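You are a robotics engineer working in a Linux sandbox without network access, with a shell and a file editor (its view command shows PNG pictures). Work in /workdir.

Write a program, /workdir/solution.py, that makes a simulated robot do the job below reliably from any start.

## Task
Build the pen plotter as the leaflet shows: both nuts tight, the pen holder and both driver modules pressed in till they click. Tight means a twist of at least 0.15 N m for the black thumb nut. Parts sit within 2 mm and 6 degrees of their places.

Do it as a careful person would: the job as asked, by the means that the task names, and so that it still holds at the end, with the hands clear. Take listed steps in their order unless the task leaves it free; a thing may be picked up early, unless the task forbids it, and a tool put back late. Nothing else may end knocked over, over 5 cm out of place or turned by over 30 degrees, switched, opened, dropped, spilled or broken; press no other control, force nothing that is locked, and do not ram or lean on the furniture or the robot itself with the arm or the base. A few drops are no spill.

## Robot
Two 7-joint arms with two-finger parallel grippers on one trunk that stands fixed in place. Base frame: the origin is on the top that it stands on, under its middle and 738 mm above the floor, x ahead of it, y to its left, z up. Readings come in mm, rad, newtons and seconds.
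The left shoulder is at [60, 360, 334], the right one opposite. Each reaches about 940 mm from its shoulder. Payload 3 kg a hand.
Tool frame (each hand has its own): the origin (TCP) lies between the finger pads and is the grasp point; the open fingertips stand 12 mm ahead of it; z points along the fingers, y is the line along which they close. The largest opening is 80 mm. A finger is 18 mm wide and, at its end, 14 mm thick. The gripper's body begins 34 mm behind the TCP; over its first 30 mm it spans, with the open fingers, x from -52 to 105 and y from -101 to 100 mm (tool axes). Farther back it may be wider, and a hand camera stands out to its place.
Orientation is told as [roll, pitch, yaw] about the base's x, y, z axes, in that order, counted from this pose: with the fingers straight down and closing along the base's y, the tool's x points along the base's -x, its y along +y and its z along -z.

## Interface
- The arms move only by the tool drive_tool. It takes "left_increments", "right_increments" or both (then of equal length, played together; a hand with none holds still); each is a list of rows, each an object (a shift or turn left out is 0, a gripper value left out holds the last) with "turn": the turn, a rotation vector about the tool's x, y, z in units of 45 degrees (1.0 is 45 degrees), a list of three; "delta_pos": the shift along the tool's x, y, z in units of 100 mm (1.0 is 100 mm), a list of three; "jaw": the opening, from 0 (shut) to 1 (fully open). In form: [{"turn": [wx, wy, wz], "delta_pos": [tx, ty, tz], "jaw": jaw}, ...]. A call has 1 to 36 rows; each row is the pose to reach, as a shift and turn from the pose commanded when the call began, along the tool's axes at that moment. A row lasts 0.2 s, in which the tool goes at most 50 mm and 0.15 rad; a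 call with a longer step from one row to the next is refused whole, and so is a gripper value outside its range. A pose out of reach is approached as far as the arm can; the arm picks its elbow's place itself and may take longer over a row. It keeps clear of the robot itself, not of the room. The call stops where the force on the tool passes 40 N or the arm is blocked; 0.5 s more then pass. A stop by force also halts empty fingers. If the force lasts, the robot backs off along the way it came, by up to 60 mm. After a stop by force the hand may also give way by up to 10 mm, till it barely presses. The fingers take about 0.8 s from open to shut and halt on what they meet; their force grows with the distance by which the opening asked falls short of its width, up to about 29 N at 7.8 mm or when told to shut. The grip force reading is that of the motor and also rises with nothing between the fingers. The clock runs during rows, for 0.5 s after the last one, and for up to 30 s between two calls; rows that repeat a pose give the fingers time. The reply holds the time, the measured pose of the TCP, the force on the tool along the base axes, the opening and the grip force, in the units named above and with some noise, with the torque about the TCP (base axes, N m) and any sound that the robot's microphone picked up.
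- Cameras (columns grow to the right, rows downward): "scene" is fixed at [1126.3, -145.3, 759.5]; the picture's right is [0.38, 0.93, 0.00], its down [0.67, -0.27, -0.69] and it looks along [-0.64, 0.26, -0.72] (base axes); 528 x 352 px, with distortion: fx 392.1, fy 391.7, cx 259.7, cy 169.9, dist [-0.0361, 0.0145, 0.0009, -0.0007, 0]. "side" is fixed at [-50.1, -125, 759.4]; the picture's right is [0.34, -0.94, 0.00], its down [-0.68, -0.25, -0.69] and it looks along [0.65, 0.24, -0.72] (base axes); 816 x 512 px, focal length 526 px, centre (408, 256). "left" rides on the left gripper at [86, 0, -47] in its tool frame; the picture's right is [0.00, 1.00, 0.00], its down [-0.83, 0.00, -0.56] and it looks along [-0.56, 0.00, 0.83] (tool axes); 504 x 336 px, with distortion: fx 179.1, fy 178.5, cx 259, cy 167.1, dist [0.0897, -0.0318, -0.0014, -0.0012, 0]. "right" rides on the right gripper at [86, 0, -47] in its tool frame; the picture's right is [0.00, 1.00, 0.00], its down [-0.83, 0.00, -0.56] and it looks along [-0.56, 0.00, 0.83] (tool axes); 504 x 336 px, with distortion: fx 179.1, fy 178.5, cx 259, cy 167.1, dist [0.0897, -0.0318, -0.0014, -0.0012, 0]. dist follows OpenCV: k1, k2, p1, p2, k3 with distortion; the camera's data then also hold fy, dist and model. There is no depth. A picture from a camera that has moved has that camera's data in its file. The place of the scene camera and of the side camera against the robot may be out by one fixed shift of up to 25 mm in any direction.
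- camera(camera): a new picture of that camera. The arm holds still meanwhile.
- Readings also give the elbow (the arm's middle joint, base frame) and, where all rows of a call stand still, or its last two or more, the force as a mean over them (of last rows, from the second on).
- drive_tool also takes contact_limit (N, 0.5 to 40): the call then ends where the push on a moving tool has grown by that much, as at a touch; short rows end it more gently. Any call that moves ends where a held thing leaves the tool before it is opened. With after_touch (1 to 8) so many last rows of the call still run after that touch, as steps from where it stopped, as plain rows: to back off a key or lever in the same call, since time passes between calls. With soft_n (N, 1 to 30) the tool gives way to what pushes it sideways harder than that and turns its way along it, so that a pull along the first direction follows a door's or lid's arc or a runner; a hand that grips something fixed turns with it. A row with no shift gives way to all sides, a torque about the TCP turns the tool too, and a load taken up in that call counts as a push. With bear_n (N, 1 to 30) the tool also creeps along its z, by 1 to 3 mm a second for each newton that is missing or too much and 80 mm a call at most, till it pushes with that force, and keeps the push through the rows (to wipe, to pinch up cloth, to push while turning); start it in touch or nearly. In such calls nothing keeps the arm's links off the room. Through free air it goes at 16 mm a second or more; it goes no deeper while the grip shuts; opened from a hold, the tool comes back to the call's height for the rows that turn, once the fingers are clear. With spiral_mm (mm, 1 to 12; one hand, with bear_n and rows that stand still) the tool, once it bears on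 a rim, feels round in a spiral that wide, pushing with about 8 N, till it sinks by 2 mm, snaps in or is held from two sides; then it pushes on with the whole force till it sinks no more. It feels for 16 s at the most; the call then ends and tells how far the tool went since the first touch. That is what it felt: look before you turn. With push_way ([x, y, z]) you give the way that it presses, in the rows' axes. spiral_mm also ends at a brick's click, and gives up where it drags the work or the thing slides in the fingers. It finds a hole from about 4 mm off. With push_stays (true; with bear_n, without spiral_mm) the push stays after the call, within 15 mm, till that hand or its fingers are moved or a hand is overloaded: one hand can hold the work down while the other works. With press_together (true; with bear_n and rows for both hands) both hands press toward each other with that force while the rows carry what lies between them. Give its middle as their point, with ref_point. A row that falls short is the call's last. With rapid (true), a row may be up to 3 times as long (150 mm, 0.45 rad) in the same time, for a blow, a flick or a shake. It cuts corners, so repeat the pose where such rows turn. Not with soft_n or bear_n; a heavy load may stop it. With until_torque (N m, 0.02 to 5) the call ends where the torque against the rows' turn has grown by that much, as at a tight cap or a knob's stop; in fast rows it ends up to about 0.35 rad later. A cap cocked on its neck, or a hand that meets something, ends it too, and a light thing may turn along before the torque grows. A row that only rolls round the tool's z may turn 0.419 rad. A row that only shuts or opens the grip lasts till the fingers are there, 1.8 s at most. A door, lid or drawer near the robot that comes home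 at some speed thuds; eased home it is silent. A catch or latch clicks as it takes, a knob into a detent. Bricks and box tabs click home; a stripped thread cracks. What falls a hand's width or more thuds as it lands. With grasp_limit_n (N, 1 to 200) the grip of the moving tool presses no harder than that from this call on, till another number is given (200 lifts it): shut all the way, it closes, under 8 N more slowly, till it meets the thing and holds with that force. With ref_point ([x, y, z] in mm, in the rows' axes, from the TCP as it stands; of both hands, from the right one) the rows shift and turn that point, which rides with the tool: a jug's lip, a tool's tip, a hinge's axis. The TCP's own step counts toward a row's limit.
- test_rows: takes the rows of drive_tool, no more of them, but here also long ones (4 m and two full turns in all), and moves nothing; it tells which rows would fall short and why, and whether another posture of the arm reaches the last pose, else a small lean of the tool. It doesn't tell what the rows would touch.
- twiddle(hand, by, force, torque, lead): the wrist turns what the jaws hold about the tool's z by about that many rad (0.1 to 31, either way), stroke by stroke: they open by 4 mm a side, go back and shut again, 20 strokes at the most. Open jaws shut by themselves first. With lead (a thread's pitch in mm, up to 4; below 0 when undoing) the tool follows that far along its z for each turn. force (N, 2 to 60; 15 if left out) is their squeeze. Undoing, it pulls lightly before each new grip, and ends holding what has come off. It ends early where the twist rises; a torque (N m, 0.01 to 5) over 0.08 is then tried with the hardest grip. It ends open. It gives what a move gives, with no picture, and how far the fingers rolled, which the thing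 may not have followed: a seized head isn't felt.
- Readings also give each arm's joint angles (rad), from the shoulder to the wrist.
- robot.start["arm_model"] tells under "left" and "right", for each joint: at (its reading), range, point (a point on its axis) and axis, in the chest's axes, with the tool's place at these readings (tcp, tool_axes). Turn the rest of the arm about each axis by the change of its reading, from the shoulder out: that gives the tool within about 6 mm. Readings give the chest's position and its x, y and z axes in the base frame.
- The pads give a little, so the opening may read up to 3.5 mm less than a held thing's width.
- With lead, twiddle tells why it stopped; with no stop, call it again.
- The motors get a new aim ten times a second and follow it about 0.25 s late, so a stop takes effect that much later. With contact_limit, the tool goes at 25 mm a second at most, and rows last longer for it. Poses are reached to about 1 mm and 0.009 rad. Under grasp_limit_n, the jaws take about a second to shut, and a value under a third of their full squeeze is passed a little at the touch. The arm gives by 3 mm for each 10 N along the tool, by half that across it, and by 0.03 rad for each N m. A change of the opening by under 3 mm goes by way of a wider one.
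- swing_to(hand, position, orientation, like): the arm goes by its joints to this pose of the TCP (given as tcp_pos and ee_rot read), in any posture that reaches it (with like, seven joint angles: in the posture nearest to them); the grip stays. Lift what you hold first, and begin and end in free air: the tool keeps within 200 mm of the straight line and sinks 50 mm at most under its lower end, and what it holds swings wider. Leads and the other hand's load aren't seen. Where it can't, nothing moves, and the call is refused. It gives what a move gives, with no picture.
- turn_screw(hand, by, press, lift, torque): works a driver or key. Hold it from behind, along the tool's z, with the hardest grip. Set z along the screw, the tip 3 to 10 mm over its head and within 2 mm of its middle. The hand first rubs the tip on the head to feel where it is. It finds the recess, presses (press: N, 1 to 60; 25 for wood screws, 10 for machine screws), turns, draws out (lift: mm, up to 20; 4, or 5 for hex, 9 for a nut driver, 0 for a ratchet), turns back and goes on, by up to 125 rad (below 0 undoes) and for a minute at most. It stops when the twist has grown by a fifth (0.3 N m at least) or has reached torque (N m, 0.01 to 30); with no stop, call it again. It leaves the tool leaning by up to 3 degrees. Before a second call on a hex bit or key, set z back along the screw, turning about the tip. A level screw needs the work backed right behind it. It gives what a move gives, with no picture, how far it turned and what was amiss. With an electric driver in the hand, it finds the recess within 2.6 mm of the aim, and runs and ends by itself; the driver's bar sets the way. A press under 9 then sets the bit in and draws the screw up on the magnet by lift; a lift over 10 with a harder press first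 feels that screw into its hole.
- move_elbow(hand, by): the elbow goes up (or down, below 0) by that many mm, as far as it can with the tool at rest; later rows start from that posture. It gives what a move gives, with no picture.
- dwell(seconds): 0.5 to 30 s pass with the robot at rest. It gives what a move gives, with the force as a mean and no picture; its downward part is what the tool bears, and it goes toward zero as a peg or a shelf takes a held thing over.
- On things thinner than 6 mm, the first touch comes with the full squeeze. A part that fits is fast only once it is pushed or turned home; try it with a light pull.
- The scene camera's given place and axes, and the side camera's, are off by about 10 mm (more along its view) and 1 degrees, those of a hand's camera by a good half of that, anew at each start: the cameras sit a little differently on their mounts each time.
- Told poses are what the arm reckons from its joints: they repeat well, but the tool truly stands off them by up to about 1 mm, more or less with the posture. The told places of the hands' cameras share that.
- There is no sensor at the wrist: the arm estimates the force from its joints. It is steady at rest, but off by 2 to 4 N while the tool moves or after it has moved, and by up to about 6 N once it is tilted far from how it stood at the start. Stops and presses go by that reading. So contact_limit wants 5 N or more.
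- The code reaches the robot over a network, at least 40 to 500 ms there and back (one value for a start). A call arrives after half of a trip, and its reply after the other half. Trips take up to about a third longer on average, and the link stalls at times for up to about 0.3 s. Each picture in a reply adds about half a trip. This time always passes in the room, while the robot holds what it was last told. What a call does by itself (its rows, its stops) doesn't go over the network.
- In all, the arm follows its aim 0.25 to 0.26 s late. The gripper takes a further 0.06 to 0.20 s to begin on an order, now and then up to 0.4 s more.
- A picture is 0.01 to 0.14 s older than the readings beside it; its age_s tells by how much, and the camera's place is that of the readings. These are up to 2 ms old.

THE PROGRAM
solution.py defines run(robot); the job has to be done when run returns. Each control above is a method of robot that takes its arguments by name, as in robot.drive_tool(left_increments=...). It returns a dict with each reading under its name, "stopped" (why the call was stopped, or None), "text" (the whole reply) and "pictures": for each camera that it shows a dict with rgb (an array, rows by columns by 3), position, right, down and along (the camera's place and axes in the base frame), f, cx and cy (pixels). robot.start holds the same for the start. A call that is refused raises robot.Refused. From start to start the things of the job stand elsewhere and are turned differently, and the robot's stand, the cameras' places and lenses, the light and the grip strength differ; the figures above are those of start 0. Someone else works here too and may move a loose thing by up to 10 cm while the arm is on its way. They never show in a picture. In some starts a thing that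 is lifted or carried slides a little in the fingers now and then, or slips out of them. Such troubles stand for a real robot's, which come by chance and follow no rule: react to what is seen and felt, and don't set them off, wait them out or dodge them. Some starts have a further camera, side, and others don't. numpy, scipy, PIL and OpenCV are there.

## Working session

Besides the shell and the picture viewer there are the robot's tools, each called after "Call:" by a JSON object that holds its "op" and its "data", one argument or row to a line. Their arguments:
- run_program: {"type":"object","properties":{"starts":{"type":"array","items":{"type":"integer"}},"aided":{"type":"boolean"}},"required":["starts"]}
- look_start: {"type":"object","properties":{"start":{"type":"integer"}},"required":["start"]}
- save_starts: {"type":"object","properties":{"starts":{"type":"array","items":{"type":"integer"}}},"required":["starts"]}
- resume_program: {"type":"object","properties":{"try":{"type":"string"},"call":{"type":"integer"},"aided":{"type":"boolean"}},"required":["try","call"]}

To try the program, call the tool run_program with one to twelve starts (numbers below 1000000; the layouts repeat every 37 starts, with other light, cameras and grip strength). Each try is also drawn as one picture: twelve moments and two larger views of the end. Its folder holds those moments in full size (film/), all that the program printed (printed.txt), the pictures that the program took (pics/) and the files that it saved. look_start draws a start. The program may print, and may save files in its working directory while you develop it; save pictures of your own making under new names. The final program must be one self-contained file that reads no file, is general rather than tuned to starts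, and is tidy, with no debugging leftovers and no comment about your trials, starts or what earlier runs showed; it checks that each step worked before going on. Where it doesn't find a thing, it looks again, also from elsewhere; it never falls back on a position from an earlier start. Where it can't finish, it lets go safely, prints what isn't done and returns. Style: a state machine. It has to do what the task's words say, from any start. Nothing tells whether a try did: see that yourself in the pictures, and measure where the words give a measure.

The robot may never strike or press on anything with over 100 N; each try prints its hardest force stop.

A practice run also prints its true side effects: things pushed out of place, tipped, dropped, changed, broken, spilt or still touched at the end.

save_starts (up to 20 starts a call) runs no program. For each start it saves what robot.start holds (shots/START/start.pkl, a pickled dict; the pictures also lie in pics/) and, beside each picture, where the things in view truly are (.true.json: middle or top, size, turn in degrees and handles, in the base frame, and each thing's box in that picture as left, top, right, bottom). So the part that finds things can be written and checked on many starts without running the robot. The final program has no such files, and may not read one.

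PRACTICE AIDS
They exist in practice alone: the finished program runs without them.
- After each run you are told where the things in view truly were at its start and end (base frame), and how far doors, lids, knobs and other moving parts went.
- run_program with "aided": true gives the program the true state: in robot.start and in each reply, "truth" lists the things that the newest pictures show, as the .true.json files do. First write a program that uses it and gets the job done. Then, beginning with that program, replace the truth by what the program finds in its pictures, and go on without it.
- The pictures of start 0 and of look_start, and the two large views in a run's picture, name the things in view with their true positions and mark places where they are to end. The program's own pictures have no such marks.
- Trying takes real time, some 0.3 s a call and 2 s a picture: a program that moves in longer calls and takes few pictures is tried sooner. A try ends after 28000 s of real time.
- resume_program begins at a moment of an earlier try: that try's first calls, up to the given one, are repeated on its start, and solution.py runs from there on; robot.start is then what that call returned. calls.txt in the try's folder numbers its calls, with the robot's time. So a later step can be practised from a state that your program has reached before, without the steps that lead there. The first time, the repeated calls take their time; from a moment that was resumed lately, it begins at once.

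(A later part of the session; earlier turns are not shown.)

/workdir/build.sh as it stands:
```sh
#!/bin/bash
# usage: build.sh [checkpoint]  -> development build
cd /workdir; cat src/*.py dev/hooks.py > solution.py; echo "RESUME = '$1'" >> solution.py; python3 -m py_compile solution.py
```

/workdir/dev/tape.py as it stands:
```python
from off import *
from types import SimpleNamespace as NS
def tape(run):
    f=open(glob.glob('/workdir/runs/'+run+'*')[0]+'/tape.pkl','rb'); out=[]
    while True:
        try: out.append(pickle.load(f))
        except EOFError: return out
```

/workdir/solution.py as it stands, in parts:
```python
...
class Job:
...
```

```bash
cd /workdir; cat src/e_arm.py src/g_bench.py
```

```text
# ----------------------------------------------------------------------------
# The arms
# ----------------------------------------------------------------------------

DOWN = frame(np.diag([-1.0, 1.0, -1.0]))
CAMERA = frame(np.column_stack([(0, 1, 0), (-0.82646, 0, -0.56299), (-0.56299, 0, 0.82646)]), (86, 0, -47))
WRIST = (0, 0, -207)
FULL_OPEN = 80.0
MOST_ROWS = 36
LIMIT_MARGIN = 0.08
ELBOW_OUT = 1.17
LEAST_BEND = 0.15
TOUCH = 6.0


class Trouble(Exception):
    """A step didn't go as planned; the state machine decides what to do about it."""


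def hand_pose(x, y, z, yaw=0, pitch=0):
    """A tool pose, counted from fingers down; a positive pitch lifts the hand's camera."""
    return pose(x, y, z, yaw, pitch) @ DOWN


def camera_at(x, y, z, yaw, pitch):
    """The tool pose that puts the hand's camera at a place."""
    tool = hand_pose(x, y, z, yaw, pitch)
    return shifted(tool, -tool[:3, :3] @ CAMERA[:3, 3])


def heading_of(tool):
    return np.degrees(np.arctan2(-tool[0, 1], tool[1, 1]))


class Arm:
    def __init__(self, robot, side):
        self.robot, self.side = robot, side
        model = robot.start['arm_model'][side]
        chest = frame(np.array(robot.start['chest axes']).T, robot.start['chest position'])
        self.model_joints = np.array(model['at'])
        self.limits = np.array(model['range'])
        self.model_points = apply(chest, model['point'])
        self.model_axes = np.array([chest[:3, :3] @ axis / norm(axis) for axis in np.array(model['axis'])])
        self.model_tool = chest @ frame(Rotation.from_matrix(np.array(model['tool_axes']).T).as_matrix(), model['tcp'])
        self.shoulder = self.model_points[0]
        self.sense = np.sign(self.model_axes[0, 2])
        self.mount = Unknown(np.eye(4), spread((6, 6, 9), 0.7))
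        self.calibrated = False
        self.load = self.load_gap = self.neighbour = None
        self.heard = ''
        self.read(robot.start)

    def read(self, reply, aim=None):
        """Takes in a reply; rows count from the pose last commanded, which `self.aim` keeps track of."""
        def reading(name):
            return np.array(reply[f'{self.side}_{name}'], float)
        self.tool = frame(Rotation.from_euler('xyz', reading('ee_rot')).as_matrix(), reading('tcp_pos')) @ DOWN
        self.joints, self.force = reading('joint angles'), reading('ft_force')
        self.torque, self.gap = reading('wrist_torque'), float(reading('finger_gap'))
        self.aim = self.tool if aim is None or apart(aim, self.tool)[0] > 2 else between(aim, self.tool, 0.3)
        self.heard += str(reply.get('heard') or '')
        if self.load and not self.holds():
            raise Trouble(f'the {self.load.kind.name} has left the fingers')
        return reply

    def holds(self):
        return self.load is not None and abs(self.gap - self.load_gap) < 2.5

    def kinematics(self, joints):
        """The tool's pose, and a point and the direction of each joint's axis."""
        turns = Rotation.from_rotvec(self.model_axes * (joints - self.model_joints)[:, None]).as_matrix()
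        T, points, axes = np.eye(4), [], []
        for turn, point, axis in zip(turns, self.model_points, self.model_axes):
            points.append(apply(T, point))
            axes.append(T[:3, :3] @ axis)
            T = T @ frame(turn, point - turn @ point)
        return T @ self.model_tool, np.array(points), np.array(axes)

    def linearised(self, joints, tool):
        """What is missing to a pose, its derivative by the joints, and the joints' points and axes."""
        reached, points, axes = self.kinematics(joints)
        turn = Rotation.from_matrix(tool[:3, :3] @ reached[:3, :3].T).as_rotvec()
        J = np.vstack([np.cross(axes, reached[:3, 3] - points).T, 200 * axes.T])
        return np.r_[tool[:3, 3] - reached[:3, 3], 200 * turn], J, points, axes

    def elbow_side(self, points):
        """How far the elbow stands out of the upright plane through shoulder and wrist, and that plane's normal."""
        normal = np.cross(Z, points[5] - self.shoulder)
        normal *= np.sign(self.shoulder[1]) / norm(normal)
        return (points[3] - self.shoulder) @ normal, normal

    def bearing(self, tool):
        wrist = apply(tool, WRIST) - self.shoulder
        return np.degrees(np.arctan2(wrist[1], wrist[0]))

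    def heading(self, tool):
        """The hand's heading, in that turn of the wrist which lies within its range."""
        middle = self.bearing(tool) - self.sense * np.degrees(self.limits[6].mean())
        return middle + wrap(heading_of(tool) - middle)

    def posture(self, tool, seed=None):
        """Joint angles that reach a pose with the elbow as upright as may be, or None."""
        if norm(apply(tool, WRIST) - self.shoulder) > 810:
            return None
        low, high = self.limits[:, 0] + LIMIT_MARGIN, self.limits[:, 1] - LIMIT_MARGIN
        low[5] = LEAST_BEND
        if seed is None:
            bearing = self.bearing(tool)
            seed = np.radians([self.sense * bearing, 23, 0, 115, 0, 43, self.sense * (bearing - self.heading(tool))])
        joints = np.clip(seed, low, high)
        for _ in range(40):
            error, J, points, axes = self.linearised(joints, tool)
            side, normal = self.elbow_side(points)
            elbow = np.cross(axes, points[3] - points) @ normal * (np.arange(7) < 3)
            error, J = np.r_[error, -0.02 * side], np.vstack([J, 0.02 * elbow])
            pull = J.T @ error
            J = J * ~(((joints <= low) & (pull < 0)) | ((joints >= high) & (pull > 0)))
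            step = np.linalg.solve(J.T @ J + (4 + norm(error[:6])) * np.eye(7), J.T @ error)
            step *= min(1, 0.4 / (np.abs(step).max() + 1e-9))
            joints = np.clip(joints + step, low, high)
            if np.abs(step).max() < 2e-3:
                break
        distance, angle = apart(self.kinematics(joints)[0], tool)
        tucked_in = abs(side) < 30 and points[3, 1] / self.shoulder[1] < ELBOW_OUT
        return joints if distance < 1.5 and angle < 0.7 and tucked_in and 0.52 < joints[3] < 2.88 else None

    def skeleton(self, tool):
        """Points along the arm, from its foot to its hand, for a pose of the tool."""
        points = self.kinematics(self.posture(tool))[1]
        corners = [self.shoulder * (1, 1, 0), self.shoulder, points[3], points[5], apply(tool, WRIST), tool[:3, 3]]
        return np.vstack([np.linspace(a, b, 8) for a, b in zip(corners, corners[1:])])

    def lift_elbow(self):
        """Brings the elbow back to the upright posture that the plans count on, if it has drifted."""
        if abs(self.elbow_side(self.kinematics(self.joints)[1])[0]) > 40:
            self.read(self.robot.move_elbow(hand=self.side, by=200))

    def steady(self, poses):
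        """Through how many of the poses the arm can go, by least turns of its joints, before its elbow strays."""
        joints = self.joints
        for count, tool in enumerate(poses):
            for _ in range(3):
                error, J, points, _ = self.linearised(joints, tool)
                joints = joints + J.T @ np.linalg.solve(J @ J.T + np.eye(6), error)
            side = self.elbow_side(points)[0]
            if count >= 3 and (abs(side) > 85 or side > 40 and points[3, 1] / self.shoulder[1] > ELBOW_OUT):
                return count
        return len(poses)

    def line(self, start, goal, step):
        """Poses `step` mm apart from `start` to `goal`, turning the way round that the wrist allows."""
        headings = self.heading(start), self.heading(goal)
        tilts = [pose(yaw=-heading) @ frame(T[:3, :3]) for heading, T in zip(headings, (start, goal))]
        angle = abs(headings[1] - headings[0]) + apart(*tilts)[1]
        count = max(1, int(np.ceil(apart(start, goal)[0] / step)), int(np.ceil(angle / min(7, step / 3))))
        return [pose(*(start[:3, 3] + share * (goal - start)[:3, 3]), np.interp(share, (0, 1), headings))
                @ between(*tilts, share) for share in np.arange(1, count + 1) / count]

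    def increments(self, poses, opening=None):
        jaw = {} if opening is None else {'jaw': float(np.clip(opening / FULL_OPEN, 0, 1))}
        return {f'{self.side}_increments': [
            {'delta_pos': (twist[:3] / 100).tolist(), 'turn': (twist[3:] / (np.pi / 4)).tolist(), **jaw}
            for twist in (to_twist(inv(self.aim) @ T) for T in poses)]}

    def drive(self, poses, opening=None, **options):
        """Plays the poses as rows, in as many calls as it takes, and gives the reply of the last call."""
        while True:
            count = next((k for k, T in enumerate(poses[:MOST_ROWS]) if k and apart(self.aim, T)[1] > 160), MOST_ROWS)
            batch, poses = poses[:count], poses[count:]
            reply = self.robot.drive_tool(**self.increments(batch, opening), **options)
            self.read(reply, None if reply['stopped'] else batch[-1])
            if not poses or reply['stopped'] or apart(self.tool, batch[-1])[0] > 8:
                return reply

    def lines(self, corners, step):
        return [T for start, goal in zip(corners, corners[1:]) for T in self.line(start, goal, step)]

    def move(self, *goals, step=30, opening=None):
        """Goes through the goals by straight lines, or raises Trouble."""
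        poses = self.lines([self.aim, *goals], step)
        came = [self.aim] + poses
        reply = self.drive(poses + poses[-1:], opening)
        if not reply['stopped'] and 2 < apart(self.tool, goals[-1])[0] < 15:
            reply = self.drive(self.line(self.aim, goals[-1], step) + poses[-1:])
        distance, angle = apart(self.tool, goals[-1])
        if reply['stopped'] or distance > 4 or angle > 2:
            reached = int(np.argmin([sum(apart(self.tool, T)) for T in came]))
            self.drive(self.lines([self.aim, *came[max(0, reached - 3):reached + 1][::-1]], 15))
            raise Trouble(f'the {self.side} hand did not arrive: {reply["stopped"] or "out of reach"}')

    def feel(self, goal, step, limit=TOUCH):
        """Goes toward the goal until it touches something, and tells whether it did."""
        return bool(self.drive(self.line(self.aim, goal, step), contact_limit=limit)['stopped'])

    def push(self, force, seconds, **options):
        """Bears straight down with a force."""
        rows = self.increments([self.aim] * int(5 * seconds))
        self.read(self.robot.drive_tool(**rows, bear_n=force, push_way=(-self.aim[2, :3]).tolist(), **options))

    def set_opening(self, opening):
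        self.drive([self.aim], opening)


# ----------------------------------------------------------------------------
# The bench: what lies where, kept up to date from the hands' pictures
# ----------------------------------------------------------------------------

LARGE = 100
SURE = 0.6
GONE = 0.3
SHADE = (0.01, 0.01, 0.6)
LEEWAYS = {'leaning': spread(3, 8), 'resting': spread((4, 4, 0.3), (0.5, 0.5, 10)), 'hinted': spread(2, (1, 1, 5))}
ODDS = {'leaning': 0, 'resting': 0.2, 'hinted': 0.3}
LANDMARKS = (BED, GANTRY, CONTROLLER, SLED, BASE)
SUPPLY = LANDMARKS + (HOLDER, MODULE, MODULE, RACK, PEN, NUT, NUT, SPACER, SPACER, MOTOR, MOTOR, LEAFLET)


class Thing:
    """A thing on the bench. A lost one has left its pose T and may have one of the hints; if upset, any way up."""

    def __init__(self, kind):
        self.kind, self.T, self.step, self.fastened = kind, None, None, False
        self.lost, self.upset, self.hints, self.searches = True, False, [], 0

    @property
    def middle(self):
        return apply(self.T, self.kind.middle)


def level_unknown(kind, T, shift, turn, height=0.0):
    """A chain of poses for a thing that may be shifted and turned on a level surface, and its unknown."""
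    round_one = kind.symmetry == ROUND and abs(T[2, 2]) > 0.9
    unknown = Unknown(pose(*T[:3, 3]), spread((shift, shift, height), (0, 0, 0 if round_one else turn)))
    return [unknown, frame(T[:3, :3])], unknown


def colour_share(sight):
    """How much of the shape the view shows, and how much of that has the right colour."""
    view, M = sight.view, sight.to_camera()
    eye = inv(M)[:3, 3]
    rays = sight.shape.probes - eye
    colours, depth = sight.shape.paint(eye, rays)
    points, colours = eye + rays[colours >= 0] * depth[colours >= 0, None], colours[colours >= 0]
    uv, shown = view.pixels(apply(M, points))
    shown &= ~sight.hidden(eye, points)
    tones = view.sample(view.tones, uv[None])[0]
    right = sum((colours == c) & (resemblance(tones, COLOURS[c], SHADE) > 0) for c in np.unique(colours))
    return shown.mean(), (right * shown).sum() / max(shown.sum(), 1)


def merit(sights):
    """How well a fitted shape suits the pictures, from 0 to 1, and how much of it the best picture shows."""
    shown, right = np.array([colour_share(sight) for sight in sights] + [(1e-6, 0)]).T
    return agreement(sights) * min(1, 0.3 + (shown @ right) / shown.sum()), shown.max()


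class Bench:
    def __init__(self, robot):
        self.robot = robot
        self.things = [Thing(kind) for kind in SUPPLY]
        self.base = self.of_kind(BASE)[0]
        self.hue = self.mat = None

    def of_kind(self, kind):
        return [thing for thing in self.things if thing.kind is kind]

    def known(self, *but):
        return [thing for thing in self.things if not thing.lost and thing not in but]

    def plotter(self):
        return [self.base] + [thing for thing in self.things if thing.step]

    def mounted(self, name):
        return self.base if name == 'base' else next((t for t in self.things if t.step and t.step.name == name), None)

    def seat(self, step):
        return self.mounted(step.parent).T @ step.seat if step.parent else step.seat

    def off_seat(self, step, T):
        """How far a part in the pose T is from a step's seat: sideways, upward, and in degrees."""
        N, period = inv(self.seat(step)) @ T, step.kind.symmetry
        turn = abs((yaw_of(N) + period / 2) % period - period / 2) if period else 0
        return norm(N[:2, 3]), N[2, 3], max(lean_of(N), turn)

    def is_seated(self, step, T):
        aside, high, angle = self.off_seat(step, T)
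        return aside < 2 and -5 < high < (1.3 if step.fastening else 2) and angle < 6

    def has_entered(self, step, T):
        aside, high, angle = self.off_seat(step, T)
        return aside < 3 and -5 < high < step.stroke - 1 and angle < 6

    def lose(self, thing, *hints):
        """Notes that a thing is not where it was, and so what is mounted on it is in doubt as well."""
        for rider in self.plotter()[1:]:
            if thing.step and rider.step and rider.step.parent == thing.step.name:
                self.lose(rider)
        thing.upset |= bool(hints or thing.step)
        thing.lost, thing.step, thing.searches, thing.hints = True, None, 0, list(hints or [thing.T])

    def cloud(self, *but):
        things = [thing for thing in self.things if thing.T is not None and thing not in but]
        return np.vstack([np.zeros((0, 3))] + [apply(thing.T, thing.kind.cloud) for thing in things])

    def view(self, arm):
        return self.as_view(self.robot.camera(camera=arm.side)['pictures'][arm.side], arm)

    def as_view(self, picture, arm):
        view = View(picture)
        tool = view.told @ inv(CAMERA)
        view.slack = Unknown(np.eye(4), spread((0.3, 0.3, 0.6), 0.06))
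        view.hand = [pose(*tool[:3, 3]), view.slack, frame(tool[:3, :3])]
        view.links = view.hand + [CAMERA, arm.mount]
        view.blockers = [(hand_shape(arm.gap), view.hand)]
        if self.hue is not None:
            take_tones(view, self.hue)
        return view

    def sights(self, views, thing, links):
        """The thing, placed by `links`, in those views that show some of it."""
        points = apply(chained(links)[0], thing.kind.shape.probes)
        sights = []
        for view in views:
            if view.project(points)[1].mean() > 0.1:
                eye = view.camera[:3, 3]
                way = (points.mean(0) - eye) / norm(points.mean(0) - eye)
                others = [(other.kind.shape, [other.T]) for other in self.known(thing) if other.kind is not LEAFLET and
                          norm(np.cross(other.middle - eye, way)) < 0.7 * (other.kind.size + thing.kind.size)]
                sights.append(Sight(view, thing.kind.shape, links, others))
        return sights

    def try_at(self, views, thing, T, reaches, shift=6, turn=4, height=0.0):
        """Fits the thing near a pose. Gives the merit, how much of it is seen, and the fitted pose."""
        links, unknown = level_unknown(thing.kind, T, shift, turn, height)
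        sights = self.sights(views, thing, links)
        fit(sights, [unknown], reaches)
        return (*merit(sights), chained(links)[0])

    def check(self, view, part):
        """Measures a part anew, and notes whether it or a loose neighbour is gone."""
        near = [thing for thing in self.known(*self.plotter()[1:]) if thing.kind is not LEAFLET
                and norm((thing.middle - part.middle)[:2]) < 200 + thing.kind.size / 2]
        self.adjust([view], near, (4, 2.5, 1.5), 2)
        self.notice([view], [thing for thing in near if thing is not part])
        quality, shown, T = self.try_at([view], part, part.T, (3, 1.5), 3, 3)
        for x, y in ((0, 0), (4, 0), (-4, 0), (0, 4), (0, -4)) if quality < SURE + 0.1 else ():
            other = self.try_at([view], part, shifted(part.T, (x, y, 0)), (6, 3, 1.5), 3, 6)
            if other[0] > max(SURE, quality + 0.1):
                quality, shown, T = other
        log('  check', part.kind.name, '%.2f %.2f' % (quality, shown), T[:3, 3], '%.1f' % yaw_of(T))
        if quality > SURE - 0.1:
            part.T = T
        elif shown > 0.15:
            self.lose(part)

    def notice(self, views, things):
        """Notes which of the things the views show to be gone."""
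        for thing in things:
            quality, shown, _ = self.try_at(views, thing, thing.T, (3, 1.5), 3, 3)
            if shown > 0.6 and quality < GONE and not thing.lost:
                log('  gone', thing.kind.name, '%.2f %.2f' % (quality, shown), thing.middle)
                self.lose(thing)

    def confirm(self, views, part):
        """Notes it if the views show that a mounted part does not sit in its place."""
        quality, shown, T = self.try_at(views, part, self.seat(part.step), (5, 3, 2, 1.5), 1, 3, 3)
        log('  seated', part.step.name, '%.2f %.2f' % (quality, shown), np.array(self.off_seat(part.step, T)))
        if shown > 0.3 and (quality < GONE or not part.fastened and not self.is_seated(part.step, T)):
            self.lose(part, self.seat(part.step), raised(self.seat(part.step), 4))

    def find(self, views, things, area=BENCH):
        """Searches the views for these things, and sets the pose of each one that it is sure of."""
        layers = {cell: Layers(views, area, cell) for cell in (2.0, 4.0)}
        proposals = {}
        for thing in things:
            kind = thing.kind
            if kind not in proposals:
                limit = 40 if kind is LEAFLET else kind.symmetry / 2
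                yaws = np.arange(-limit, limit + 1e-3, 15 if kind.size < 30 else 6)
                proposals[kind] = candidates(layers[4.0 if kind.size > LARGE else 2.0], kind.shape, kind.rest, yaws, 30)
            best = 0
            for score, T in [(score, T) for score, T in proposals[kind] if not self.taken(thing, T)][:8]:
                if score > max(0.15, best):
                    quality, shown, T = self.try_at(views, thing, T, (8, 5, 3, 2, 1.5))
                    log('     cand', kind.name, '%.2f %.2f %.2f' % (score, quality, shown), T[:3, 3], '%.0f' % yaw_of(T))
                    enough = shown > min(0.25, 40 / kind.size)
                    if quality > SURE and enough and score * quality > best and not self.taken(thing, T):
                        best, found = score * quality, T
            if best:
                self.put(thing, found)

    def find_plotter(self, views, area):
        """Searches the views for the base together with what is mounted on it."""
        tried = [(SURE, self.base.T)]
        for _, T in candidates(Layers(views, area, 4.0), BASE.shape, BASE.rest, np.arange(-180, 180, 6), 6):
            self.put(self.base, T)
            tried.append((self.measure_plotter(views, (10, 7, 5, 3, 2, 1.5), 8), self.base.T))
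        quality, T = max(tried, key=lambda t: t[0])
        self.put(self.base, T)
        self.base.lost = quality <= SURE

    def hunt(self, views, part, area, ruled_out=(), guesses=()):
        """The likeliest pose of a part that may lie any way up, and its merit."""
        hunt = Hunt(views, part.kind, self.known(part), self.mat, area, ruled_out)
        bred = [*hunt.breed(), *guesses]
        turned = [T @ flip for T in bred[:2] for flip in part.kind.flips]
        starts = [(T, 'leaning') for T in bred] + [(hunt.settled(T), 'resting') for T in bred + turned]
        starts += [(T, 'hinted') for T in part.hints if not hunt.is_ruled_out(apply(T, [part.kind.middle]))[0]]
        tried = []
        for T, how in starts:
            if T is not bred[0] and hunt.score(T, how == 'hinted') < 0.4 * hunt.score(bred[0]):
                continue
            middle = pose(*apply(T, part.kind.middle))
            unknown = Unknown(middle, LEEWAYS[how])
            links = [unknown, inv(middle) @ T]
            sights = self.sights(views, part, links)
            fit(sights, [unknown], (6, 4, 2.5, 1.5))
            T = chained(links)[0]
            edges = sum(2 * sight.agreeing() - len(sight.points) for sight in sights)
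            tried.append((hunt.score(T, how == 'hinted'), edges, merit(sights)[0], ODDS[how], T))
        scales = np.max([t[:2] for t in tried] + [(0.2, 40)], 0) * (1, 2)
        tried.sort(key=lambda t: (t[:2] / scales).sum() + t[2] + t[3], reverse=True)
        log('\n'.join('     hunt %s %.2f %d %.2f %.1f %s %s' % (part.kind.name, *t[:4], apply(t[4], part.kind.middle), t[4][2, :3]) for t in tried[:3]))
        _, _, quality, _, T = tried[0]
        return (T @ part.kind.flips[0] if part.kind is SPACER and T[2, 2] < 0 else T), quality

    def put(self, thing, T):
        """Sets a thing's pose; what is mounted on the base goes along with it."""
        for rider in self.plotter()[1:] if thing is self.base else ():
            rider.T = T @ inv(thing.T) @ rider.T
        thing.T, thing.lost = T, False

    def taken(self, thing, T):
        """Whether another thing already fills the room that this one would take."""
        if thing.kind in (RACK, BASE, LEAFLET):
            return False
        middle = apply(T, thing.kind.middle)
        for other in self.known(thing):
            N = inv(other.T)
            depth = other.kind.shape.depths(apply(N, middle + 200 * Z), -N[None, :3, 2]).min()
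            if other.kind is not LEAFLET and depth < 200 - 40 * (other.kind is RACK and thing.kind is PEN) + 1:
                return True
        return False

    def adjust(self, views, things, reaches, shift, *more):
        """Fits the things' poses, and further unknowns, to all views at once."""
        chains = [level_unknown(thing.kind, thing.T, shift, shift / 2) for thing in things]
        sights = [s for thing, (links, _) in zip(things, chains) for s in self.sights(views, thing, links)]
        quality = fit(sights, [*more] + [u for _, u in chains] + [view.slack for view in views], reaches)
        if more:
            for thing, (links, _) in zip(things, chains):
                self.put(thing, chained(links)[0])
        return quality

    def take_stock(self, views, arm):
        """Finds the mat, the camera's true place on the hand, and then all things."""
        self.hue = mat_hue(views)
        for view in views:
            take_tones(view, self.hue)
        layers = Layers(views, BENCH, 4.0)
        for thing in self.things[:len(LANDMARKS)]:
            yaws = np.arange(-thing.kind.symmetry / 2, thing.kind.symmetry / 2, 6)
            for _, T in candidates(layers, thing.kind.shape, thing.kind.rest, yaws, 1):
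                self.put(thing, T)
        self.adjust(views, self.known(), (12, 9, 7, 5, 3, 2, 1.5), 8, arm.mount)
        for thing in self.things:
            thing.T, thing.lost = None, True
        self.find(views, self.things)
        labels, _ = ndimage.label(ndimage.binary_opening(layers.map('mat', MAT_TOP) > 0.5, iterations=2))
        sizes = np.bincount(labels.ravel())
        cells = grid_of(BENCH, MAT_TOP, 4.0)[(labels > 0) & (sizes[labels] > 0.1 * sizes[1:].max(initial=0)), :2]
        if len(cells) < 100:
            raise Trouble('the mat is not to be seen')
        self.mat = ConvexHull(cells)
        return self.adjust(views, self.known(), (3, 2, 1.5), 2, arm.mount)

    def measure_plotter(self, views, reaches=(5, 3, 2, 1.5), shift=3):
        """Fits the base and all that is mounted on it to the views, and gives the share of edges that agree."""
        whole = Unknown(pose(*self.base.T[:3, 3]), spread((shift, shift, 0), (0, 0, shift / 3)))
        things, chains, unknowns, sights = self.plotter(), [], [whole] + [view.slack for view in views], []
        for thing in things:
            own = Unknown(np.eye(4), spread((0.3, 0.3, 0), (0, 0, 0 if thing.kind.symmetry == ROUND else 0.25)))
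            chains.append([whole, inv(whole.T) @ (self.seat(thing.step) if thing.step else thing.T), own])
            unknowns += [own] * (thing is not self.base)
            sights += self.sights(views, thing, chains[-1])
        quality = fit(sights, unknowns, reaches)
        slack = np.mean([view.slack.T[:3, 3] for view in views], 0) * (1, 1, 0)
        log('  plotter %.2f' % quality, to_twist(inv(whole.prior) @ whole.T)[[0, 1, 5]] * [1, 1, 57], 'slack', views[-1].slack.T[:3, 3])
        keep_picture(views[-1], sights)
        if quality > SURE:
            for thing, links in zip(things, chains):
                thing.T = shifted(chained(links)[0], -slack)
        return quality
```

```bash
cd /workdir; cat src/h_grips.py src/i_ways.py; cat dev/ev.sh dev/lg.sh
```

```text
# ----------------------------------------------------------------------------
# Grips: from above for a part that stands, and from any side for one that has fallen
# ----------------------------------------------------------------------------

PLAY = 10
ARM_RADIUS = 60
PLUMB_PITCHES = (0, 7, -7, 13, -13, 19, -19, 26, -26, 34, 42)
FREE_PITCHES = (-35, -25, -15, 0, 15, 30, 45, 55)
CRAMPED_PITCHES = (-55, -45, -35, -25, -15, -7, 0, 7, 15, 25, 35, 45, 55, 65)
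PAD = np.array(list(itertools.product(np.arange(-8, 8.1, 2), [0], np.arange(-4, 10.1, 2))))
FINGER = np.array(list(itertools.product(np.arange(-12, 12.1, 2), [0], np.arange(-34, 14.1, 2))))
TILTS = np.array([(pitch, roll) for roll in range(-40, 41, 10) for pitch in range(-90, 106, 5)])
ATTITUDES = np.array([pose(roll=roll) @ hand_pose(0, 0, 0, 0, pitch) for pitch, roll in TILTS])
LONGEST_FALL = 14


@dataclass
class Grip:
    """The tool's pose in a part's frame. A plumb grip is approached from straight above, others along the fingers."""
    tool: np.ndarray
    width: float
    cost: float = 0
    plumb: bool = False
    play: float = PLAY

    @property
    def opening(self):
        return min(FULL_OPEN, self.width + self.play)

    def away(self, tool):
        return Z if self.plumb else -tool[:3, 2]


@cache
def plumb_grips(kind):
    """The grips on a part that stands, the handiest first."""
    grips = []
    for pinch, pitch in itertools.product(kind.pinches, PLUMB_PITCHES):
        heading, angle = 90 * (pinch.across == 'x'), np.radians(pitch)
        headings = (heading, heading - 180) if kind.symmetry == 360 else (heading,)
        for (rank, shift), floor, heading in itertools.product(enumerate(pinch.shifts), pinch.floors, headings):
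            height = floor + 12 * np.cos(angle) + 9.5 * abs(np.sin(angle))
            x, y = pinch.centre + shift * (Y if pinch.across == 'x' else X)[:2]
            tool = hand_pose(x, y, pinch.height, heading, pitch) @ pose(z=(pinch.height - height) / np.cos(angle))
            cost = pinch.cost + 1.5 * rank + 2.5 * (floor - pinch.floors[0]) + abs(pitch) * (0.4 if pitch > 0 else 0.6)
            grips.append(Grip(tool, pinch.width, cost, True))
    return sorted(grips, key=lambda grip: grip.cost)


def hand_depths(opening, downs):
    """How far the fingers, and the rest of hand and wrist, need room along directions in the tool frame."""
    boxes = hand_shape(opening).boxes
    depths = (boxes[:, :, None] * downs).max(1).sum(-1)
    return depths[:4].max(0) + 1.3, np.maximum(depths[4:].max(0) + 4, downs @ WRIST + ARM_RADIUS + 15)


def closing_ways(kind, T, slope):
    """The directions, not far from level, along which fingers may close on a part in the pose T."""
    axes = T[:3, :3].T
    if kind.symmetry == ROUND:
        level = np.degrees(np.arctan2(T[2, 1], T[2, 0]))
        axes = [axes[2]] + [(T @ pose(yaw=level + turn))[:3, 1] for turn in (0, 30, 150)]
    return [sign * axis for axis in axes for sign in (1, -1) if abs(axis[2]) < slope]


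class Flanks:
    """The two sides of a part that fingers meet when they close along the y of the frame F (in the part's)."""

    def __init__(self, kind, F):
        corners = apply(inv(F), kind.corners)[:, ::2]
        self.low, self.high = corners.min(0), corners.max(0)
        xs, zs = np.meshgrid(*map(np.arange, self.low - 1.5, self.high + 2), indexing='ij')
        cells = apply(F, np.c_[xs.ravel(), 0 * xs.ravel(), zs.ravel()])
        self.heights = np.array([1e5 * (1 - kind.shape.depths(eye, cells - eye).min(0)).reshape(xs.shape)
                                 for eye in apply(F, (1e5 * Y, -1e5 * Y))]).clip(-1e3)

    def at(self, points):
        cells = np.clip(points[..., ::2] - self.low + 2, 0, np.array(self.heights.shape[1:]) - 1).astype(int)
        return self.heights[:, cells[..., 0], cells[..., 1]]


def free_grips(kind, T, cramped):
    """Grips that suit a part as it lies, the firmest first; many more of them where room is `cramped`."""
    slope, pitches, sections, play = (0.7, CRAMPED_PITCHES, 15, PLAY / 2) if cramped else (0.45, FREE_PITCHES, 5, PLAY)
    grips, palm = [], hand_shape(0)
    palm.boxes = palm.boxes[4:]
    foot = apply(T, kind.corners)[:, 2].min()
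    for closing in closing_ways(kind, T, slope):
        down = unit(closing * closing[2] - Z)
        F = inv(T) @ frame(np.c_[np.cross(closing, down), closing, down], apply(T, kind.balance))
        flanks = Flanks(kind, F)
        xs = np.r_[0, np.linspace(flanks.low[0] - 4, flanks.high[0] + 4, 15)]
        places = np.array(list(itertools.product(xs, [0], np.arange(flanks.low[1] - 11, flanks.high[1] - 11, 1)[:40])))
        stretches = np.minimum(sections - 1, sections * (places[:, 0] - xs[1]) // (xs[-1] - xs[1]))
        for pitch in pitches:
            turn = pose(pitch=pitch)
            tops = flanks.at(places[:, None] + apply(turn, FINGER)).max(2)
            touching = (flanks.at(places[:, None] + apply(turn, PAD)) > tops[..., None] - 0.5).all(0)
            widths, counts = tops.sum(0), np.maximum(touching.sum(1), 1)
            contacts = touching @ PAD / counts[:, None]
            costs = 90 / counts + 0.5 * norm(contacts - 3 * Z, axis=1) + 0.04 * abs(pitch)
            costs += 0.05 * norm(places + apply(turn, contacts), axis=1)
            tcps = places + np.outer((tops[0] - tops[1]) / 2, Y)
            heights = apply(T @ F, tcps)[:, 2]
            valid = (counts >= 5) & (2 < widths) & (widths < FULL_OPEN - 8)
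            fingers, body = hand_depths(widths[valid].max(initial=0) + play, -(T @ F @ turn)[2:3, :3])
            valid &= (heights - fingers > foot) & (heights - body > MAT_TOP)
            for stretch in range(sections):
                lowest = -np.inf
                for k in sorted(np.flatnonzero(valid & (stretches == stretch)), key=lambda k: costs[k])[:12]:
                    tool = F @ pose(*tcps[k]) @ turn
                    if heights[k] > lowest and palm.distances(apply(inv(tool), kind.cloud)).min() > 4:
                        grips.append(Grip(tool, widths[k], costs[k], play=play))
                        lowest = heights[k] + 2.5 if lowest < 0 else np.inf
    return sorted(grips, key=lambda grip: grip.cost)


def landings(kind, grip):
    """Poses over the origin in which to let go of a part, with their costs; the best leave it upright, gently."""
    gravity = -ATTITUDES[:, 2, :3]
    downs = gravity @ grip.tool[:3, :3].T
    rests = kind.settle(downs)
    balanced, settled = (((kind.corners - kind.balance) @ ways.T).max(0) for ways in (downs, rests))
    falls = np.maximum(*hand_depths(grip.opening, gravity)) - balanced - downs @ (kind.balance - grip.tool[:3, 3])
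    falls = falls.clip(0)
    upright = rests @ kind.settle(-Z[None])[0]
    leans = np.degrees(np.arccos(np.clip(np.abs(upright) if kind is SPACER else upright, -1, 1)))
    leans = ndimage.maximum_filter1d(leans.reshape(len(set(TILTS[:, 1])), -1), 3).ravel()
    costs = 25 * (leans > 10) + 0.3 * leans + 0.8 * (balanced - settled) + 2.5 * falls + np.abs(TILTS) @ (0.04, 0.1)
    for k in np.argsort(costs):
        if falls[k] < LONGEST_FALL:
            T = frame((ATTITUDES[k] @ inv(grip.tool))[:3, :3], Z * (MAT_TOP + falls[k] + balanced[k]))
            yield costs[k], T @ pose(*-kind.balance)


# ----------------------------------------------------------------------------
# Ways: poses and paths that keep hand, arm and load clear of everything on the bench
# ----------------------------------------------------------------------------

HUB = (480, 70)
MARGIN = 16
HOVER = 100
BERTH = 115


def hand_clearance(tool, hand, cloud):
    """How far the hand stands off the bench top and the points of the cloud."""
    points = apply(inv(tool), cloud[norm(cloud - apply(tool, (20, 0, -70)), axis=1) < 175])
    lowest = tool[2, 3] + (hand.boxes * tool[2, :3]).min(1).sum(1).min()
    return min(lowest - MAT_TOP, hand.distances(points).min() if len(points) else np.inf)


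def arm_clearance(arm, joints, cloud):
    """How far the wrist and the forearm stand off the bench top, the points of the cloud and the other arm."""
    tool, points, _ = arm.kinematics(joints)
    corners = [apply(tool, (0, 0, -175)), apply(tool, (0, 0, -240)), points[5], points[3]]
    least = min(corner[2] for corner in corners)
    cloud = cloud[cloud[:, 2] > least - ARM_RADIUS - 30]
    for (a, b), (others, berth) in itertools.product(zip(corners, corners[1:]), ((cloud, 0), (arm.neighbour, BERTH))):
        share = np.clip((others - a) @ (b - a) / ((b - a) @ (b - a)), 0, 1)
        least = min(least, norm(others - a - np.outer(share, b - a), axis=1).min(initial=np.inf) - berth)
    return least - ARM_RADIUS


def stance_cost(arm, tool, grip, cloud):
    """What speaks against bringing the open hand to this pose for a grip."""
    if norm(apply(tool, WRIST) - arm.shoulder) > 810:
        return np.inf
    hand, away = hand_shape(grip.opening), grip.away(tool)
    hand.boxes[0, 1, 1], hand.boxes[2, 0, 1] = -grip.width / 2, grip.width / 2
    if hand_clearance(tool, hand, cloud) < 0.7:
        return np.inf
    room = min(hand_clearance(shifted(tool, away * lift), hand, cloud) for lift in range(6, HOVER, 16))
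    joints = arm.posture(tool) if room > 2.5 else None
    if joints is None or arm.posture(shifted(tool, away * HOVER), joints) is None:
        return np.inf
    arm_room = arm_clearance(arm, joints, cloud)
    if arm_room < 4:
        return np.inf
    to_limits = min(*(joints - arm.limits[:, 0]), *(arm.limits[:, 1] - joints), joints[5] - LEAST_BEND)
    cramped = 2.5 * max(0, 7 - room) + 1.5 * max(0, 15 - arm_room) + 20 * max(0, 0.3 - to_limits)
    return cramped + 0.02 * abs(heading_of(tool) + 20)


def reachable(arm, poses, cloud, joints=None):
    """Whether the arm can pass through the poses without a leap, clear of the cloud."""
    for k, T in enumerate(poses):
        before, joints = joints, arm.posture(T, joints)
        if joints is None or arm_clearance(arm, joints, cloud) < 2 or k and np.abs(joints - before).max() > 0.8:
            return False
    return True


class Relief:
    """For each place on the bench, the height from which on nothing is within a margin."""
    CELL = 4

    def __init__(self, cloud, margin, floor=0):
        heights = np.zeros((400, 400))
        np.maximum.at(heights, self.cells(cloud), cloud[:, 2])
        self.heights = np.maximum(floor, ndimage.maximum_filter(heights, 2 * margin // self.CELL + 1) + margin)

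    def cells(self, points):
        return tuple(np.moveaxis(np.clip(points[..., :2] / self.CELL + (50, 200), 0, 399).astype(int), -1, 0))

    def room(self, height):
        """For each place, its distance from the nearest one that is higher than `height`."""
        return ndimage.distance_transform_edt(self.heights <= height, self.CELL)

    def rise(self, points):
        """By how much the points must go up to be clear."""
        return (self.heights[self.cells(points)] - points[:, 2]).max()


def way(arm, goal, cloud, floor, load=None):
    """Corners of a way straight up, across and straight down to the goal. A load (points in the tool frame) goes
    no higher than it must to pass above `floor` and clear of the cloud."""
    relief, start = Relief(cloud, MARGIN, floor), arm.aim
    body = hand_shape(FULL_OPEN).cloud(14) if load is None else np.vstack([hand_shape(arm.gap).cloud(14), load])
    hub = (HUB[0], HUB[1] * np.sign(arm.shoulder[1]), min(start[2, 3], goal[2, 3]))
    levelled = [hand_pose(*T[:3, 3], heading_of(T)) for T in (start, goal)]
    detours = ([], [outward(arm, start, goal)], levelled, [frame(T[:3, :3], hub) for T in (start, goal)],
               [levelled[0], *(frame(T[:3, :3], hub) for T in levelled), levelled[1]])
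    slopes = -16 * (np.abs(np.arange(-30, 31)) - 3).clip(0)
    for extra, detour in itertools.product((0, 60, 140), detours):
        poses = [start] + arm.lines([start, *detour, goal], 8)
        rises = np.array([relief.rise(apply(T, body)) + extra for T in poses])
        rises[[0, -1]] = rises[[0, -1]].clip(0)
        heights = np.array([T[2, 3] for T in poses]) + (rises.clip(0) if load is None else rises)
        heights = ndimage.grey_dilation(heights, structure=slopes, mode='nearest')
        corners = [raised(T, height - T[2, 3]) for T, height in zip(poses, heights)]
        corners = corners[:-1:3] + corners[-1:] + [goal]
        if reachable(arm, corners[min(2, len(corners) - 1):], cloud, arm.joints):
            return corners
    raise Trouble(f'the {arm.side} hand finds no clear way')


def thinned(poses, step):
    """As few of the poses as keep them within a step of each other, and within 3 mm of all that are left out."""
    kept, skipped = poses[:1], []
    for T in poses[1:]:
        chord = T[:3, 3] - kept[-1][:3, 3]
        astray = any(norm(np.cross((S - kept[-1])[:3, 3], chord)) > 3 * norm(chord) for S in skipped)
        if skipped and (astray or norm(chord) > step or apart(kept[-1], T)[1] > 7):
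            kept, skipped = kept + skipped[-1:], []
        skipped.append(T)
    return kept + skipped[-1:]


def outward(arm, start, goal):
    """A pose between two others, at a comfortable distance from the shoulder."""
    poses = arm.line(start, goal, 30)
    middle = poses[len(poses) // 2]
    offset = (middle[:3, 3] - arm.shoulder) * (1, 1, 0)
    return shifted(middle, offset * (480 / norm(offset) - 1))


def lookouts(arm, bench, point, distance, count=3):
    """Tool poses from which the hand's camera sees a point from well different sides, in the order of their turn."""
    cloud, hand, options = bench.cloud(), hand_shape(FULL_OPEN), []
    for heading, pitch, more in itertools.product(range(0, 360, 30), (0, 15, 30, -15), (0, 30, 60)):
        tool = hand_pose(*point, heading, pitch) @ pose(z=-distance - more)
        eye = (tool @ CAMERA)[:3, 3]
        hidden = any(thing.kind.shape.hides(apply(inv(thing.T), eye), apply(inv(thing.T), [point]), 0)[0]
                     for thing in bench.known())
        options.append((0.1 * more + 0.1 * abs(pitch) + 10 * hidden, unit(eye - point), tool))
    chosen = []
    while options and len(chosen) < count:
        options.sort(key=lambda option: option[0] - 20 * min([norm(option[1] - side) for side, _ in chosen] + [0.8]))
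        _, side, tool = options.pop(0)
        if tool[0, 3] > 200 and hand_clearance(tool, hand, cloud) > 20 and reachable(arm, [tool], cloud):
            if arm.posture(tool)[3] < 2.65 and reachable(arm, [raised(tool, 50)], cloud):
                chosen.append((side, tool))
    tools = sorted((tool for _, tool in chosen), key=arm.heading)
    return tools[::-1] if tools and arm.heading(arm.aim) > np.mean([arm.heading(T) for T in tools]) else tools


#!/bin/bash
# ev.sh RUN : events of a run
f=$(ls -d /workdir/runs/$1* | head -1)/log.txt
awk '{ if ($1 ~ /^#[0-9]+/) n=$1; if ($0 ~ /^== (search|set_down|let_go|recover|inspect|give_up)|TROUBLE|INJECT|^plan|hunted|gone|SLID|^stock|^calib|real time|Error|spiral|pushed/) print n, $0 }' $f | sed -e 's/  */ /g; s/\[ /[/g; s/ \]/]/g; s/ w \([0-9]*\) \[[^]]*\] turns [-0-9]* [-0-9]*/ w\1/; s/ lean 0 -> 0//; s/ r-\?0\b//g; s/plan \([0-9]*\) left/plan \1/; s/\.\([] ]\)/\1/g' | cut -c1-170
#!/bin/bash
# lg.sh RUN [from-call] [to-call] : compact log
f=$(ls -d /workdir/runs/$1* | head -1)/log.txt
awk -v a=${2:-0} -v b=${3:-99999} '{ if ($1 ~ /^#[0-9]+/) n=substr($1,2)+0; if (n>=a && n<=b) print }' $f | grep -v "camera left\|camera right" | sed -e 's/ hardest press of base[^N]*N//; s/ stops so far: [0-9]*//; s/stopped in row \([0-9]*\) ([a-z]* hand): the force on the tool changed.*/TOUCH \1/; s/  */ /g; s/\[ /[/g; s/ \]/]/g; s/contact_limit/cl/; s/push_way=\[[^]]*\]//'
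```

```bash
cd /workdir; dev/ev.sh 021_start3; ls runs/021_start3/ck | tr '\n' ' '; tail -3 runs/021_start3/log.txt
```

```text
#18 stock 0.9206608455304981 [3.55 3.76 2.65 -0.01 -0 0] []
#18 plan 11 sled sled w40 from [351 187 28] h7 p13 to [519 124 44] h-12 p13
#36 plan 14 motor sled motor w18 from [276 51 28] h2 p7 to [552 185 52] h-12 p7
#45 INJECT sled motor 16 22
#47 TROUBLE the motor has left the fingers
#47 == recover sled motor
#49 == search None
#61 hunted motor 0.82 [486.95 127.69 26.32] lean 90 yaw 71
#61 plan 12 motor landing w17 from [486 153 43] h-6 p0 to [304 183 26] h60 p55 lean 90 -> 35
#73 SLID
#77 == search None
#95 hunted motor 0.32 [462.28 215.77 9.09] lean 96 yaw -110
#102 hunted motor 0.23 [419.53 103.08 8.03] lean 102 yaw -174
#126 hunted motor 0.32 [318.43 61.05 10.23] lean 134 yaw -174
#132 hunted motor 0.43 [608.91 68.09 10.34] lean 180 yaw 167
#132 plan 16 motor sled motor w18 from [207 17 24] h70 p19 to [551 188 48] h78 p19
#154 == search None
#167 hunted motor 0.85 [544.93 160.89 34.95] lean 1 yaw -12
#167 plan 6 bed paper bed w58 from [352 53 17] h-1 p13 to [519 125 55] h-12 p13
#185 plan 10 controller controller w42 from [677 -50 17] h27 p-7 to [573 78 33] h-12 p-7
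#204 plan 7 module right module w14 from [810 87 36] h85 p0 to [594 80 53] h78 p-0
#224 plan 0 module left module w13 from [762 90 36] h-4 p0 to [567 85 52] h-12 p-0
#238 SLID
#245 plan 8 spacer left spacer w20 from [226 106 62] h-30 p13 to [448 189 78] h-15 p13
#245 TROUBLE the left hand finds no clear way
#245 == recover left spacer
#245 plan 14 spacer left spacer w20 from [226 105 62] h-30 p19 to [448 189 78] h-15 p19
#264 plan 18 spacer right spacer w20 from [226 220 63] h-30 p42 to [625 150 79] h-15 p42
#283 plan 0 gantry gantry w36 from [496 -48 15] h-5 p0 to [535 170 96] h-12 p-0
#303 plan 2 nut left nut w24 from [707 31 17] h-15 p0 to [447 189 107] h-15 p-0
#312 INJECT left nut 1 20
#314 TROUBLE the nut has left the fingers
#314 == recover left nut
#316 == search None
#331 hunted nut 0.96 [697.42 37.4 9.19] lean 0 yaw -50
#331 plan 2 nut left nut w24 from [697 37 17] h-15 p0 to [447 189 107] h-15 p-0
#348 pushed 5.7 [-0.26 0.07]
#352 plan 24 nut stopover w24 from [838 -55 20] h165 p42 to [387 -2 20] h-15 p42
#369 plan 4 nut right nut w24 from [380 0 17] h-15 p0 to [619 152 107] h-15 p-0
#379 INJECT right nut 3 19
#381 TROUBLE the nut has left the fingers
#381 == recover right nut
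#383 == search None
#397 hunted nut 0.95 [397.06 11.68 9.22] lean 0 yaw -31
#397 plan 4 nut right nut w24 from [397 12 17] h-15 p0 to [619 151 107] h-15 p-0
#415 pushed 5.8 [-0.3 0.27]
#419 == search None
#438 hunted motor 0.58 [489.68 196.42 9.16] lean 170 yaw 166
#445 hunted motor 0.35 [428.36 93.54 13.85] lean 162 yaw -112
#467 hunted motor 0.93 [228.06 165.66 10.46] lean 0 yaw 42
#467 plan 19 motor stopover w18 from [217 178 24] h-48 p34 to [317 136 25] h168 p34
#479 SLID
#483 plan 7 motor gantry motor w18 from [326 134 23] h-12 p13 to [581 166 113] h-12 p13
#502 plan 14 holder pen holder w22 from [769 202 35] h86 p26 to [526 162 119] h78 p26
#512 INJECT pen holder 1 19
#514 TROUBLE the holder has left the fingers
#514 == recover pen holder
#516 == search None
#533 hunted holder 0.90 [767.5 183.85 19.66] lean 0 yaw -4
#533 plan 14 holder pen holder w22 from [769 202 35] h86 p26 to [526 162 119] h78 p26
#555 plan 0 pen pen w15 from [820 179 90] h-15 p0 to [518 126 135] h-15 p-0
#564 INJECT pen 14 20
#566 TROUBLE the pen has left the fingers
#566 == recover pen
#568 == search None
#582 hunted pen 0.91 [603.65 105.32 23.84] lean 87 yaw -95
#582 == give_up None
#584 real time 1153 cpu 338
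000_survey.pkl 018_approach.pkl 018_choose.pkl 023_grasp.pkl 026_lift.pkl 027_carry.pkl 028_align.pkl 032_insert.pkl 033_release.pkl 036_approach.pkl 036_choose.pkl 041_grasp.pkl 044_lift.pkl 045_carry.pkl 047_back_off.pkl 047_recover.pkl 049_choose.pkl 049_search.pkl 061_approach.pkl 061_choose.pkl 066_grasp.pkl 069_lift.pkl 070_carry.pkl 072_align.pkl 074_insert.pkl 075_release.pkl 077_choose.pkl 077_search.pkl 132_approach.pkl 132_choose.pkl 140_grasp.pkl 143_lift.pkl 144_carry.pkl 145_align.pkl 149_insert.pkl 150_release.pkl 154_choose.pkl 154_search.pkl 167_approach.pkl 167_choose.pkl 172_grasp.pkl 175_lift.pkl 176_carry.pkl 177_align.pkl 181_insert.pkl 182_release.pkl 185_approach.pkl 185_choose.pkl 190_grasp.pkl 193_lift.pkl 194_carry.pkl 196_align.pkl 200_insert.pkl 201_release.pkl 204_approach.pkl 204_choose.pkl 209_grasp.pkl 212_lift.pkl 213_carry.pkl 214_align.pkl 218_insert.pkl 219_click.pkl 220_release.pkl 224_approach.pkl 224_choose.pkl 230_grasp.pkl 233_lift.pkl 234_carry.pkl 235_align.pkl 239_insert.pkl 240_click.pkl 241_release.pkl 245_approach.pkl 245_back_off.pkl 245_choose.pkl 245_recover.pkl 250_grasp.pkl 253_lift.pkl 254_carry.pkl 255_align.pkl 259_insert.pkl 261_release.pkl 264_approach.pkl 264_choose.pkl 269_grasp.pkl 272_lift.pkl 273_carry.pkl 274_align.pkl 278_insert.pkl 280_release.pkl 283_approach.pkl 283_choose.pkl 288_grasp.pkl 291_lift.pkl 292_carry.pkl 293_align.pkl 297_insert.pkl 299_release.pkl 303_approach.pkl 303_choose.pkl 308_grasp.pkl 311_lift.pkl 312_carry.pkl 314_back_off.pkl 314_recover.pkl 316_choose.pkl 316_search.pkl 331_approach.pkl 331_choose.pkl 337_grasp.pkl 340_lift.pkl 341_carry.pkl 342_align.pkl 346_insert.pkl 348_release.pkl 348_screw.pkl 352_approach.pkl 352_choose.pkl 358_grasp.pkl 361_lift.pkl 362_carry.pkl 364_align.pkl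 366_insert.pkl 367_release.pkl 369_approach.pkl 369_choose.pkl 375_grasp.pkl 378_lift.pkl 379_carry.pkl 381_back_off.pkl 381_recover.pkl 383_choose.pkl 383_search.pkl 397_approach.pkl 397_choose.pkl 403_grasp.pkl 406_lift.pkl 407_carry.pkl 409_align.pkl 413_insert.pkl 415_release.pkl 415_screw.pkl 419_choose.pkl 419_search.pkl 467_approach.pkl 467_choose.pkl 472_grasp.pkl 475_lift.pkl 476_carry.pkl 478_align.pkl 480_insert.pkl 481_release.pkl 483_approach.pkl 483_choose.pkl 489_grasp.pkl 492_lift.pkl 493_carry.pkl 494_align.pkl 498_insert.pkl 499_release.pkl 502_approach.pkl 502_choose.pkl 508_grasp.pkl 511_lift.pkl 512_carry.pkl 514_back_off.pkl 514_recover.pkl 516_choose.pkl 516_search.pkl 533_approach.pkl 533_choose.pkl 540_grasp.pkl 543_lift.pkl 544_carry.pkl 545_align.pkl 549_insert.pkl 550_click.pkl 551_release.pkl 555_approach.pkl 555_choose.pkl 560_grasp.pkl 563_lift.pkl 564_carry.pkl 566_back_off.pkl 566_recover.pkl 568_choose.pkl 568_search.pkl 582_choose.pkl 582_finish.pkl 582_give_up.pkl   #584 t=1449 left=12 [480.4  70.7 300.4] [ 0.1  0.  -0.2] F [ 0.4  0.5 -1.2] gap 80.0
  elbow 8 [ 0.95 -0.08 -0.34  2.24 -0.03  0.98  0.62]
real time 1153 cpu 338
```

```bash
cd /workdir; ./build.sh /workdir/runs/021_start3/ck/582_choose.pkl; cat >> solution.py <<'E'
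Job.screw = _no_screw
SEARCHES = 10
E
sed -n 575,590p runs/021_start3/calls.txt | cut -c1-150; cat dev/state.py
```

```text
575 1407.1 s drive_tool
576 1407.2 s camera
577 1415.2 s drive_tool
578 1418.0 s drive_tool
579 1418.1 s camera
580 1426.2 s drive_tool
581 1428.2 s drive_tool
582 1428.3 s camera
583 1445.8 s move_elbow
584 1448.9 s drive_tool
from tape import *
import types as _types
H=open('/workdir/dev/hooks.py').read(); exec(H[H.index('def _unpack'):H.index('def checkpoint')])
def keep_picture(*a): pass
def checkpoint(*a): pass
def load(ck,start=0):
    name,packed=pickle.load(open(ck,'rb'))
    job=Job(NS(start=pickle.load(open('/workdir/shots/%d/start.pkl'%start,'rb')),Refused=KeyError)); _unpack(packed,job,{})
    if isinstance(job.bench.mat,np.ndarray): job.bench.mat=ConvexHull(job.bench.mat.reshape(-1,2))
    return job
def views_of(job,files,gap=80):
    job.left.gap=gap
    return [job.bench.as_view(picture(f),job.left) for f in files]
```

Call:
{"op": "resume_program", "data": {
  "try": "021_start3",
  "call": 582,
  "aided": true
}}

```text
start 3: the program ran to its end; ended at 2435 s after 332 calls; force stops 0; side effects: none; picture: runs/022_start3/film.png
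truly, at the start (base frame, mm): plotter base middle [527.0, 140.0, 51.0], turned -12.0 degrees; bed sled middle [353.0, 204.0, 16.0], turned 7.0 degrees; paper bed middle [351.0, 52.0, 7.0], turned -1.0 degrees; plotter gantry middle [495.0, -48.0, 12.0], turned -5.0 degrees; sled motor middle [276.0, 25.0, 11.0], turned 2.0 degrees; spacer tube middle [226.0, 105.0, 34.0], turned -29.0 degrees; sled motor middle [198.0, -9.0, 11.0], turned -21.0 degrees; spacer tube middle [222.0, 221.0, 34.0], turned 15.0 degrees; controller board middle [684.0, -47.0, 10.0], turned 28.0 degrees; plotter pen middle [820.0, 179.0, 56.0], turned -3.0 degrees; black thumb nut middle [707.0, 31.0, 10.0], turned 12.0 degrees; black thumb nut middle [846.0, -57.0, 10.0], turned -15.0 degrees; driver module middle [762.0, 90.0, 22.0], turned -3.0 degrees; driver module middle [810.0, 87.0, 22.0], turned -3.0 degrees; pen holder middle [768.0, 184.0, 20.0], turned -3.0 degrees; pen plotter leaflet middle [574.0, 432.0, 135.0], turned -9.0 degrees
truly, at the end (base frame, mm): plotter base middle [527.0, 141.0, 51.0], turned -12.0 degrees; bed sled middle [528.0, 142.0, 32.0], turned -12.0 degrees; paper bed middle [518.0, 126.0, 45.0], turned -12.0 degrees; plotter gantry middle [534.0, 171.0, 92.0], turned -12.0 degrees; sled motor middle [556.0, 172.0, 101.0], turned -102.0 degrees; spacer tube middle [448.0, 189.0, 50.0], turned -14.0 degrees; sled motor middle [546.0, 161.0, 35.0], turned -12.0 degrees; spacer tube middle [620.0, 153.0, 50.0], turned 30.0 degrees; controller board middle [582.0, 77.0, 26.0], turned -12.0 degrees; plotter pen middle [300.0, 141.0, 9.0], turned -20.0 degrees; black thumb nut middle [448.0, 189.0, 105.0], turned 13.0 degrees; black thumb nut middle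 [620.0, 153.0, 105.0], turned 165.0 degrees; driver module middle [569.0, 85.0, 38.0], turned -12.0 degrees; driver module middle [597.0, 80.0, 38.0], turned -12.0 degrees; pen holder middle [522.0, 153.0, 81.0], turned -12.0 degrees; pen plotter leaflet middle [574.0, 432.0, 135.0], turned -9.0 degrees
dev stop
```

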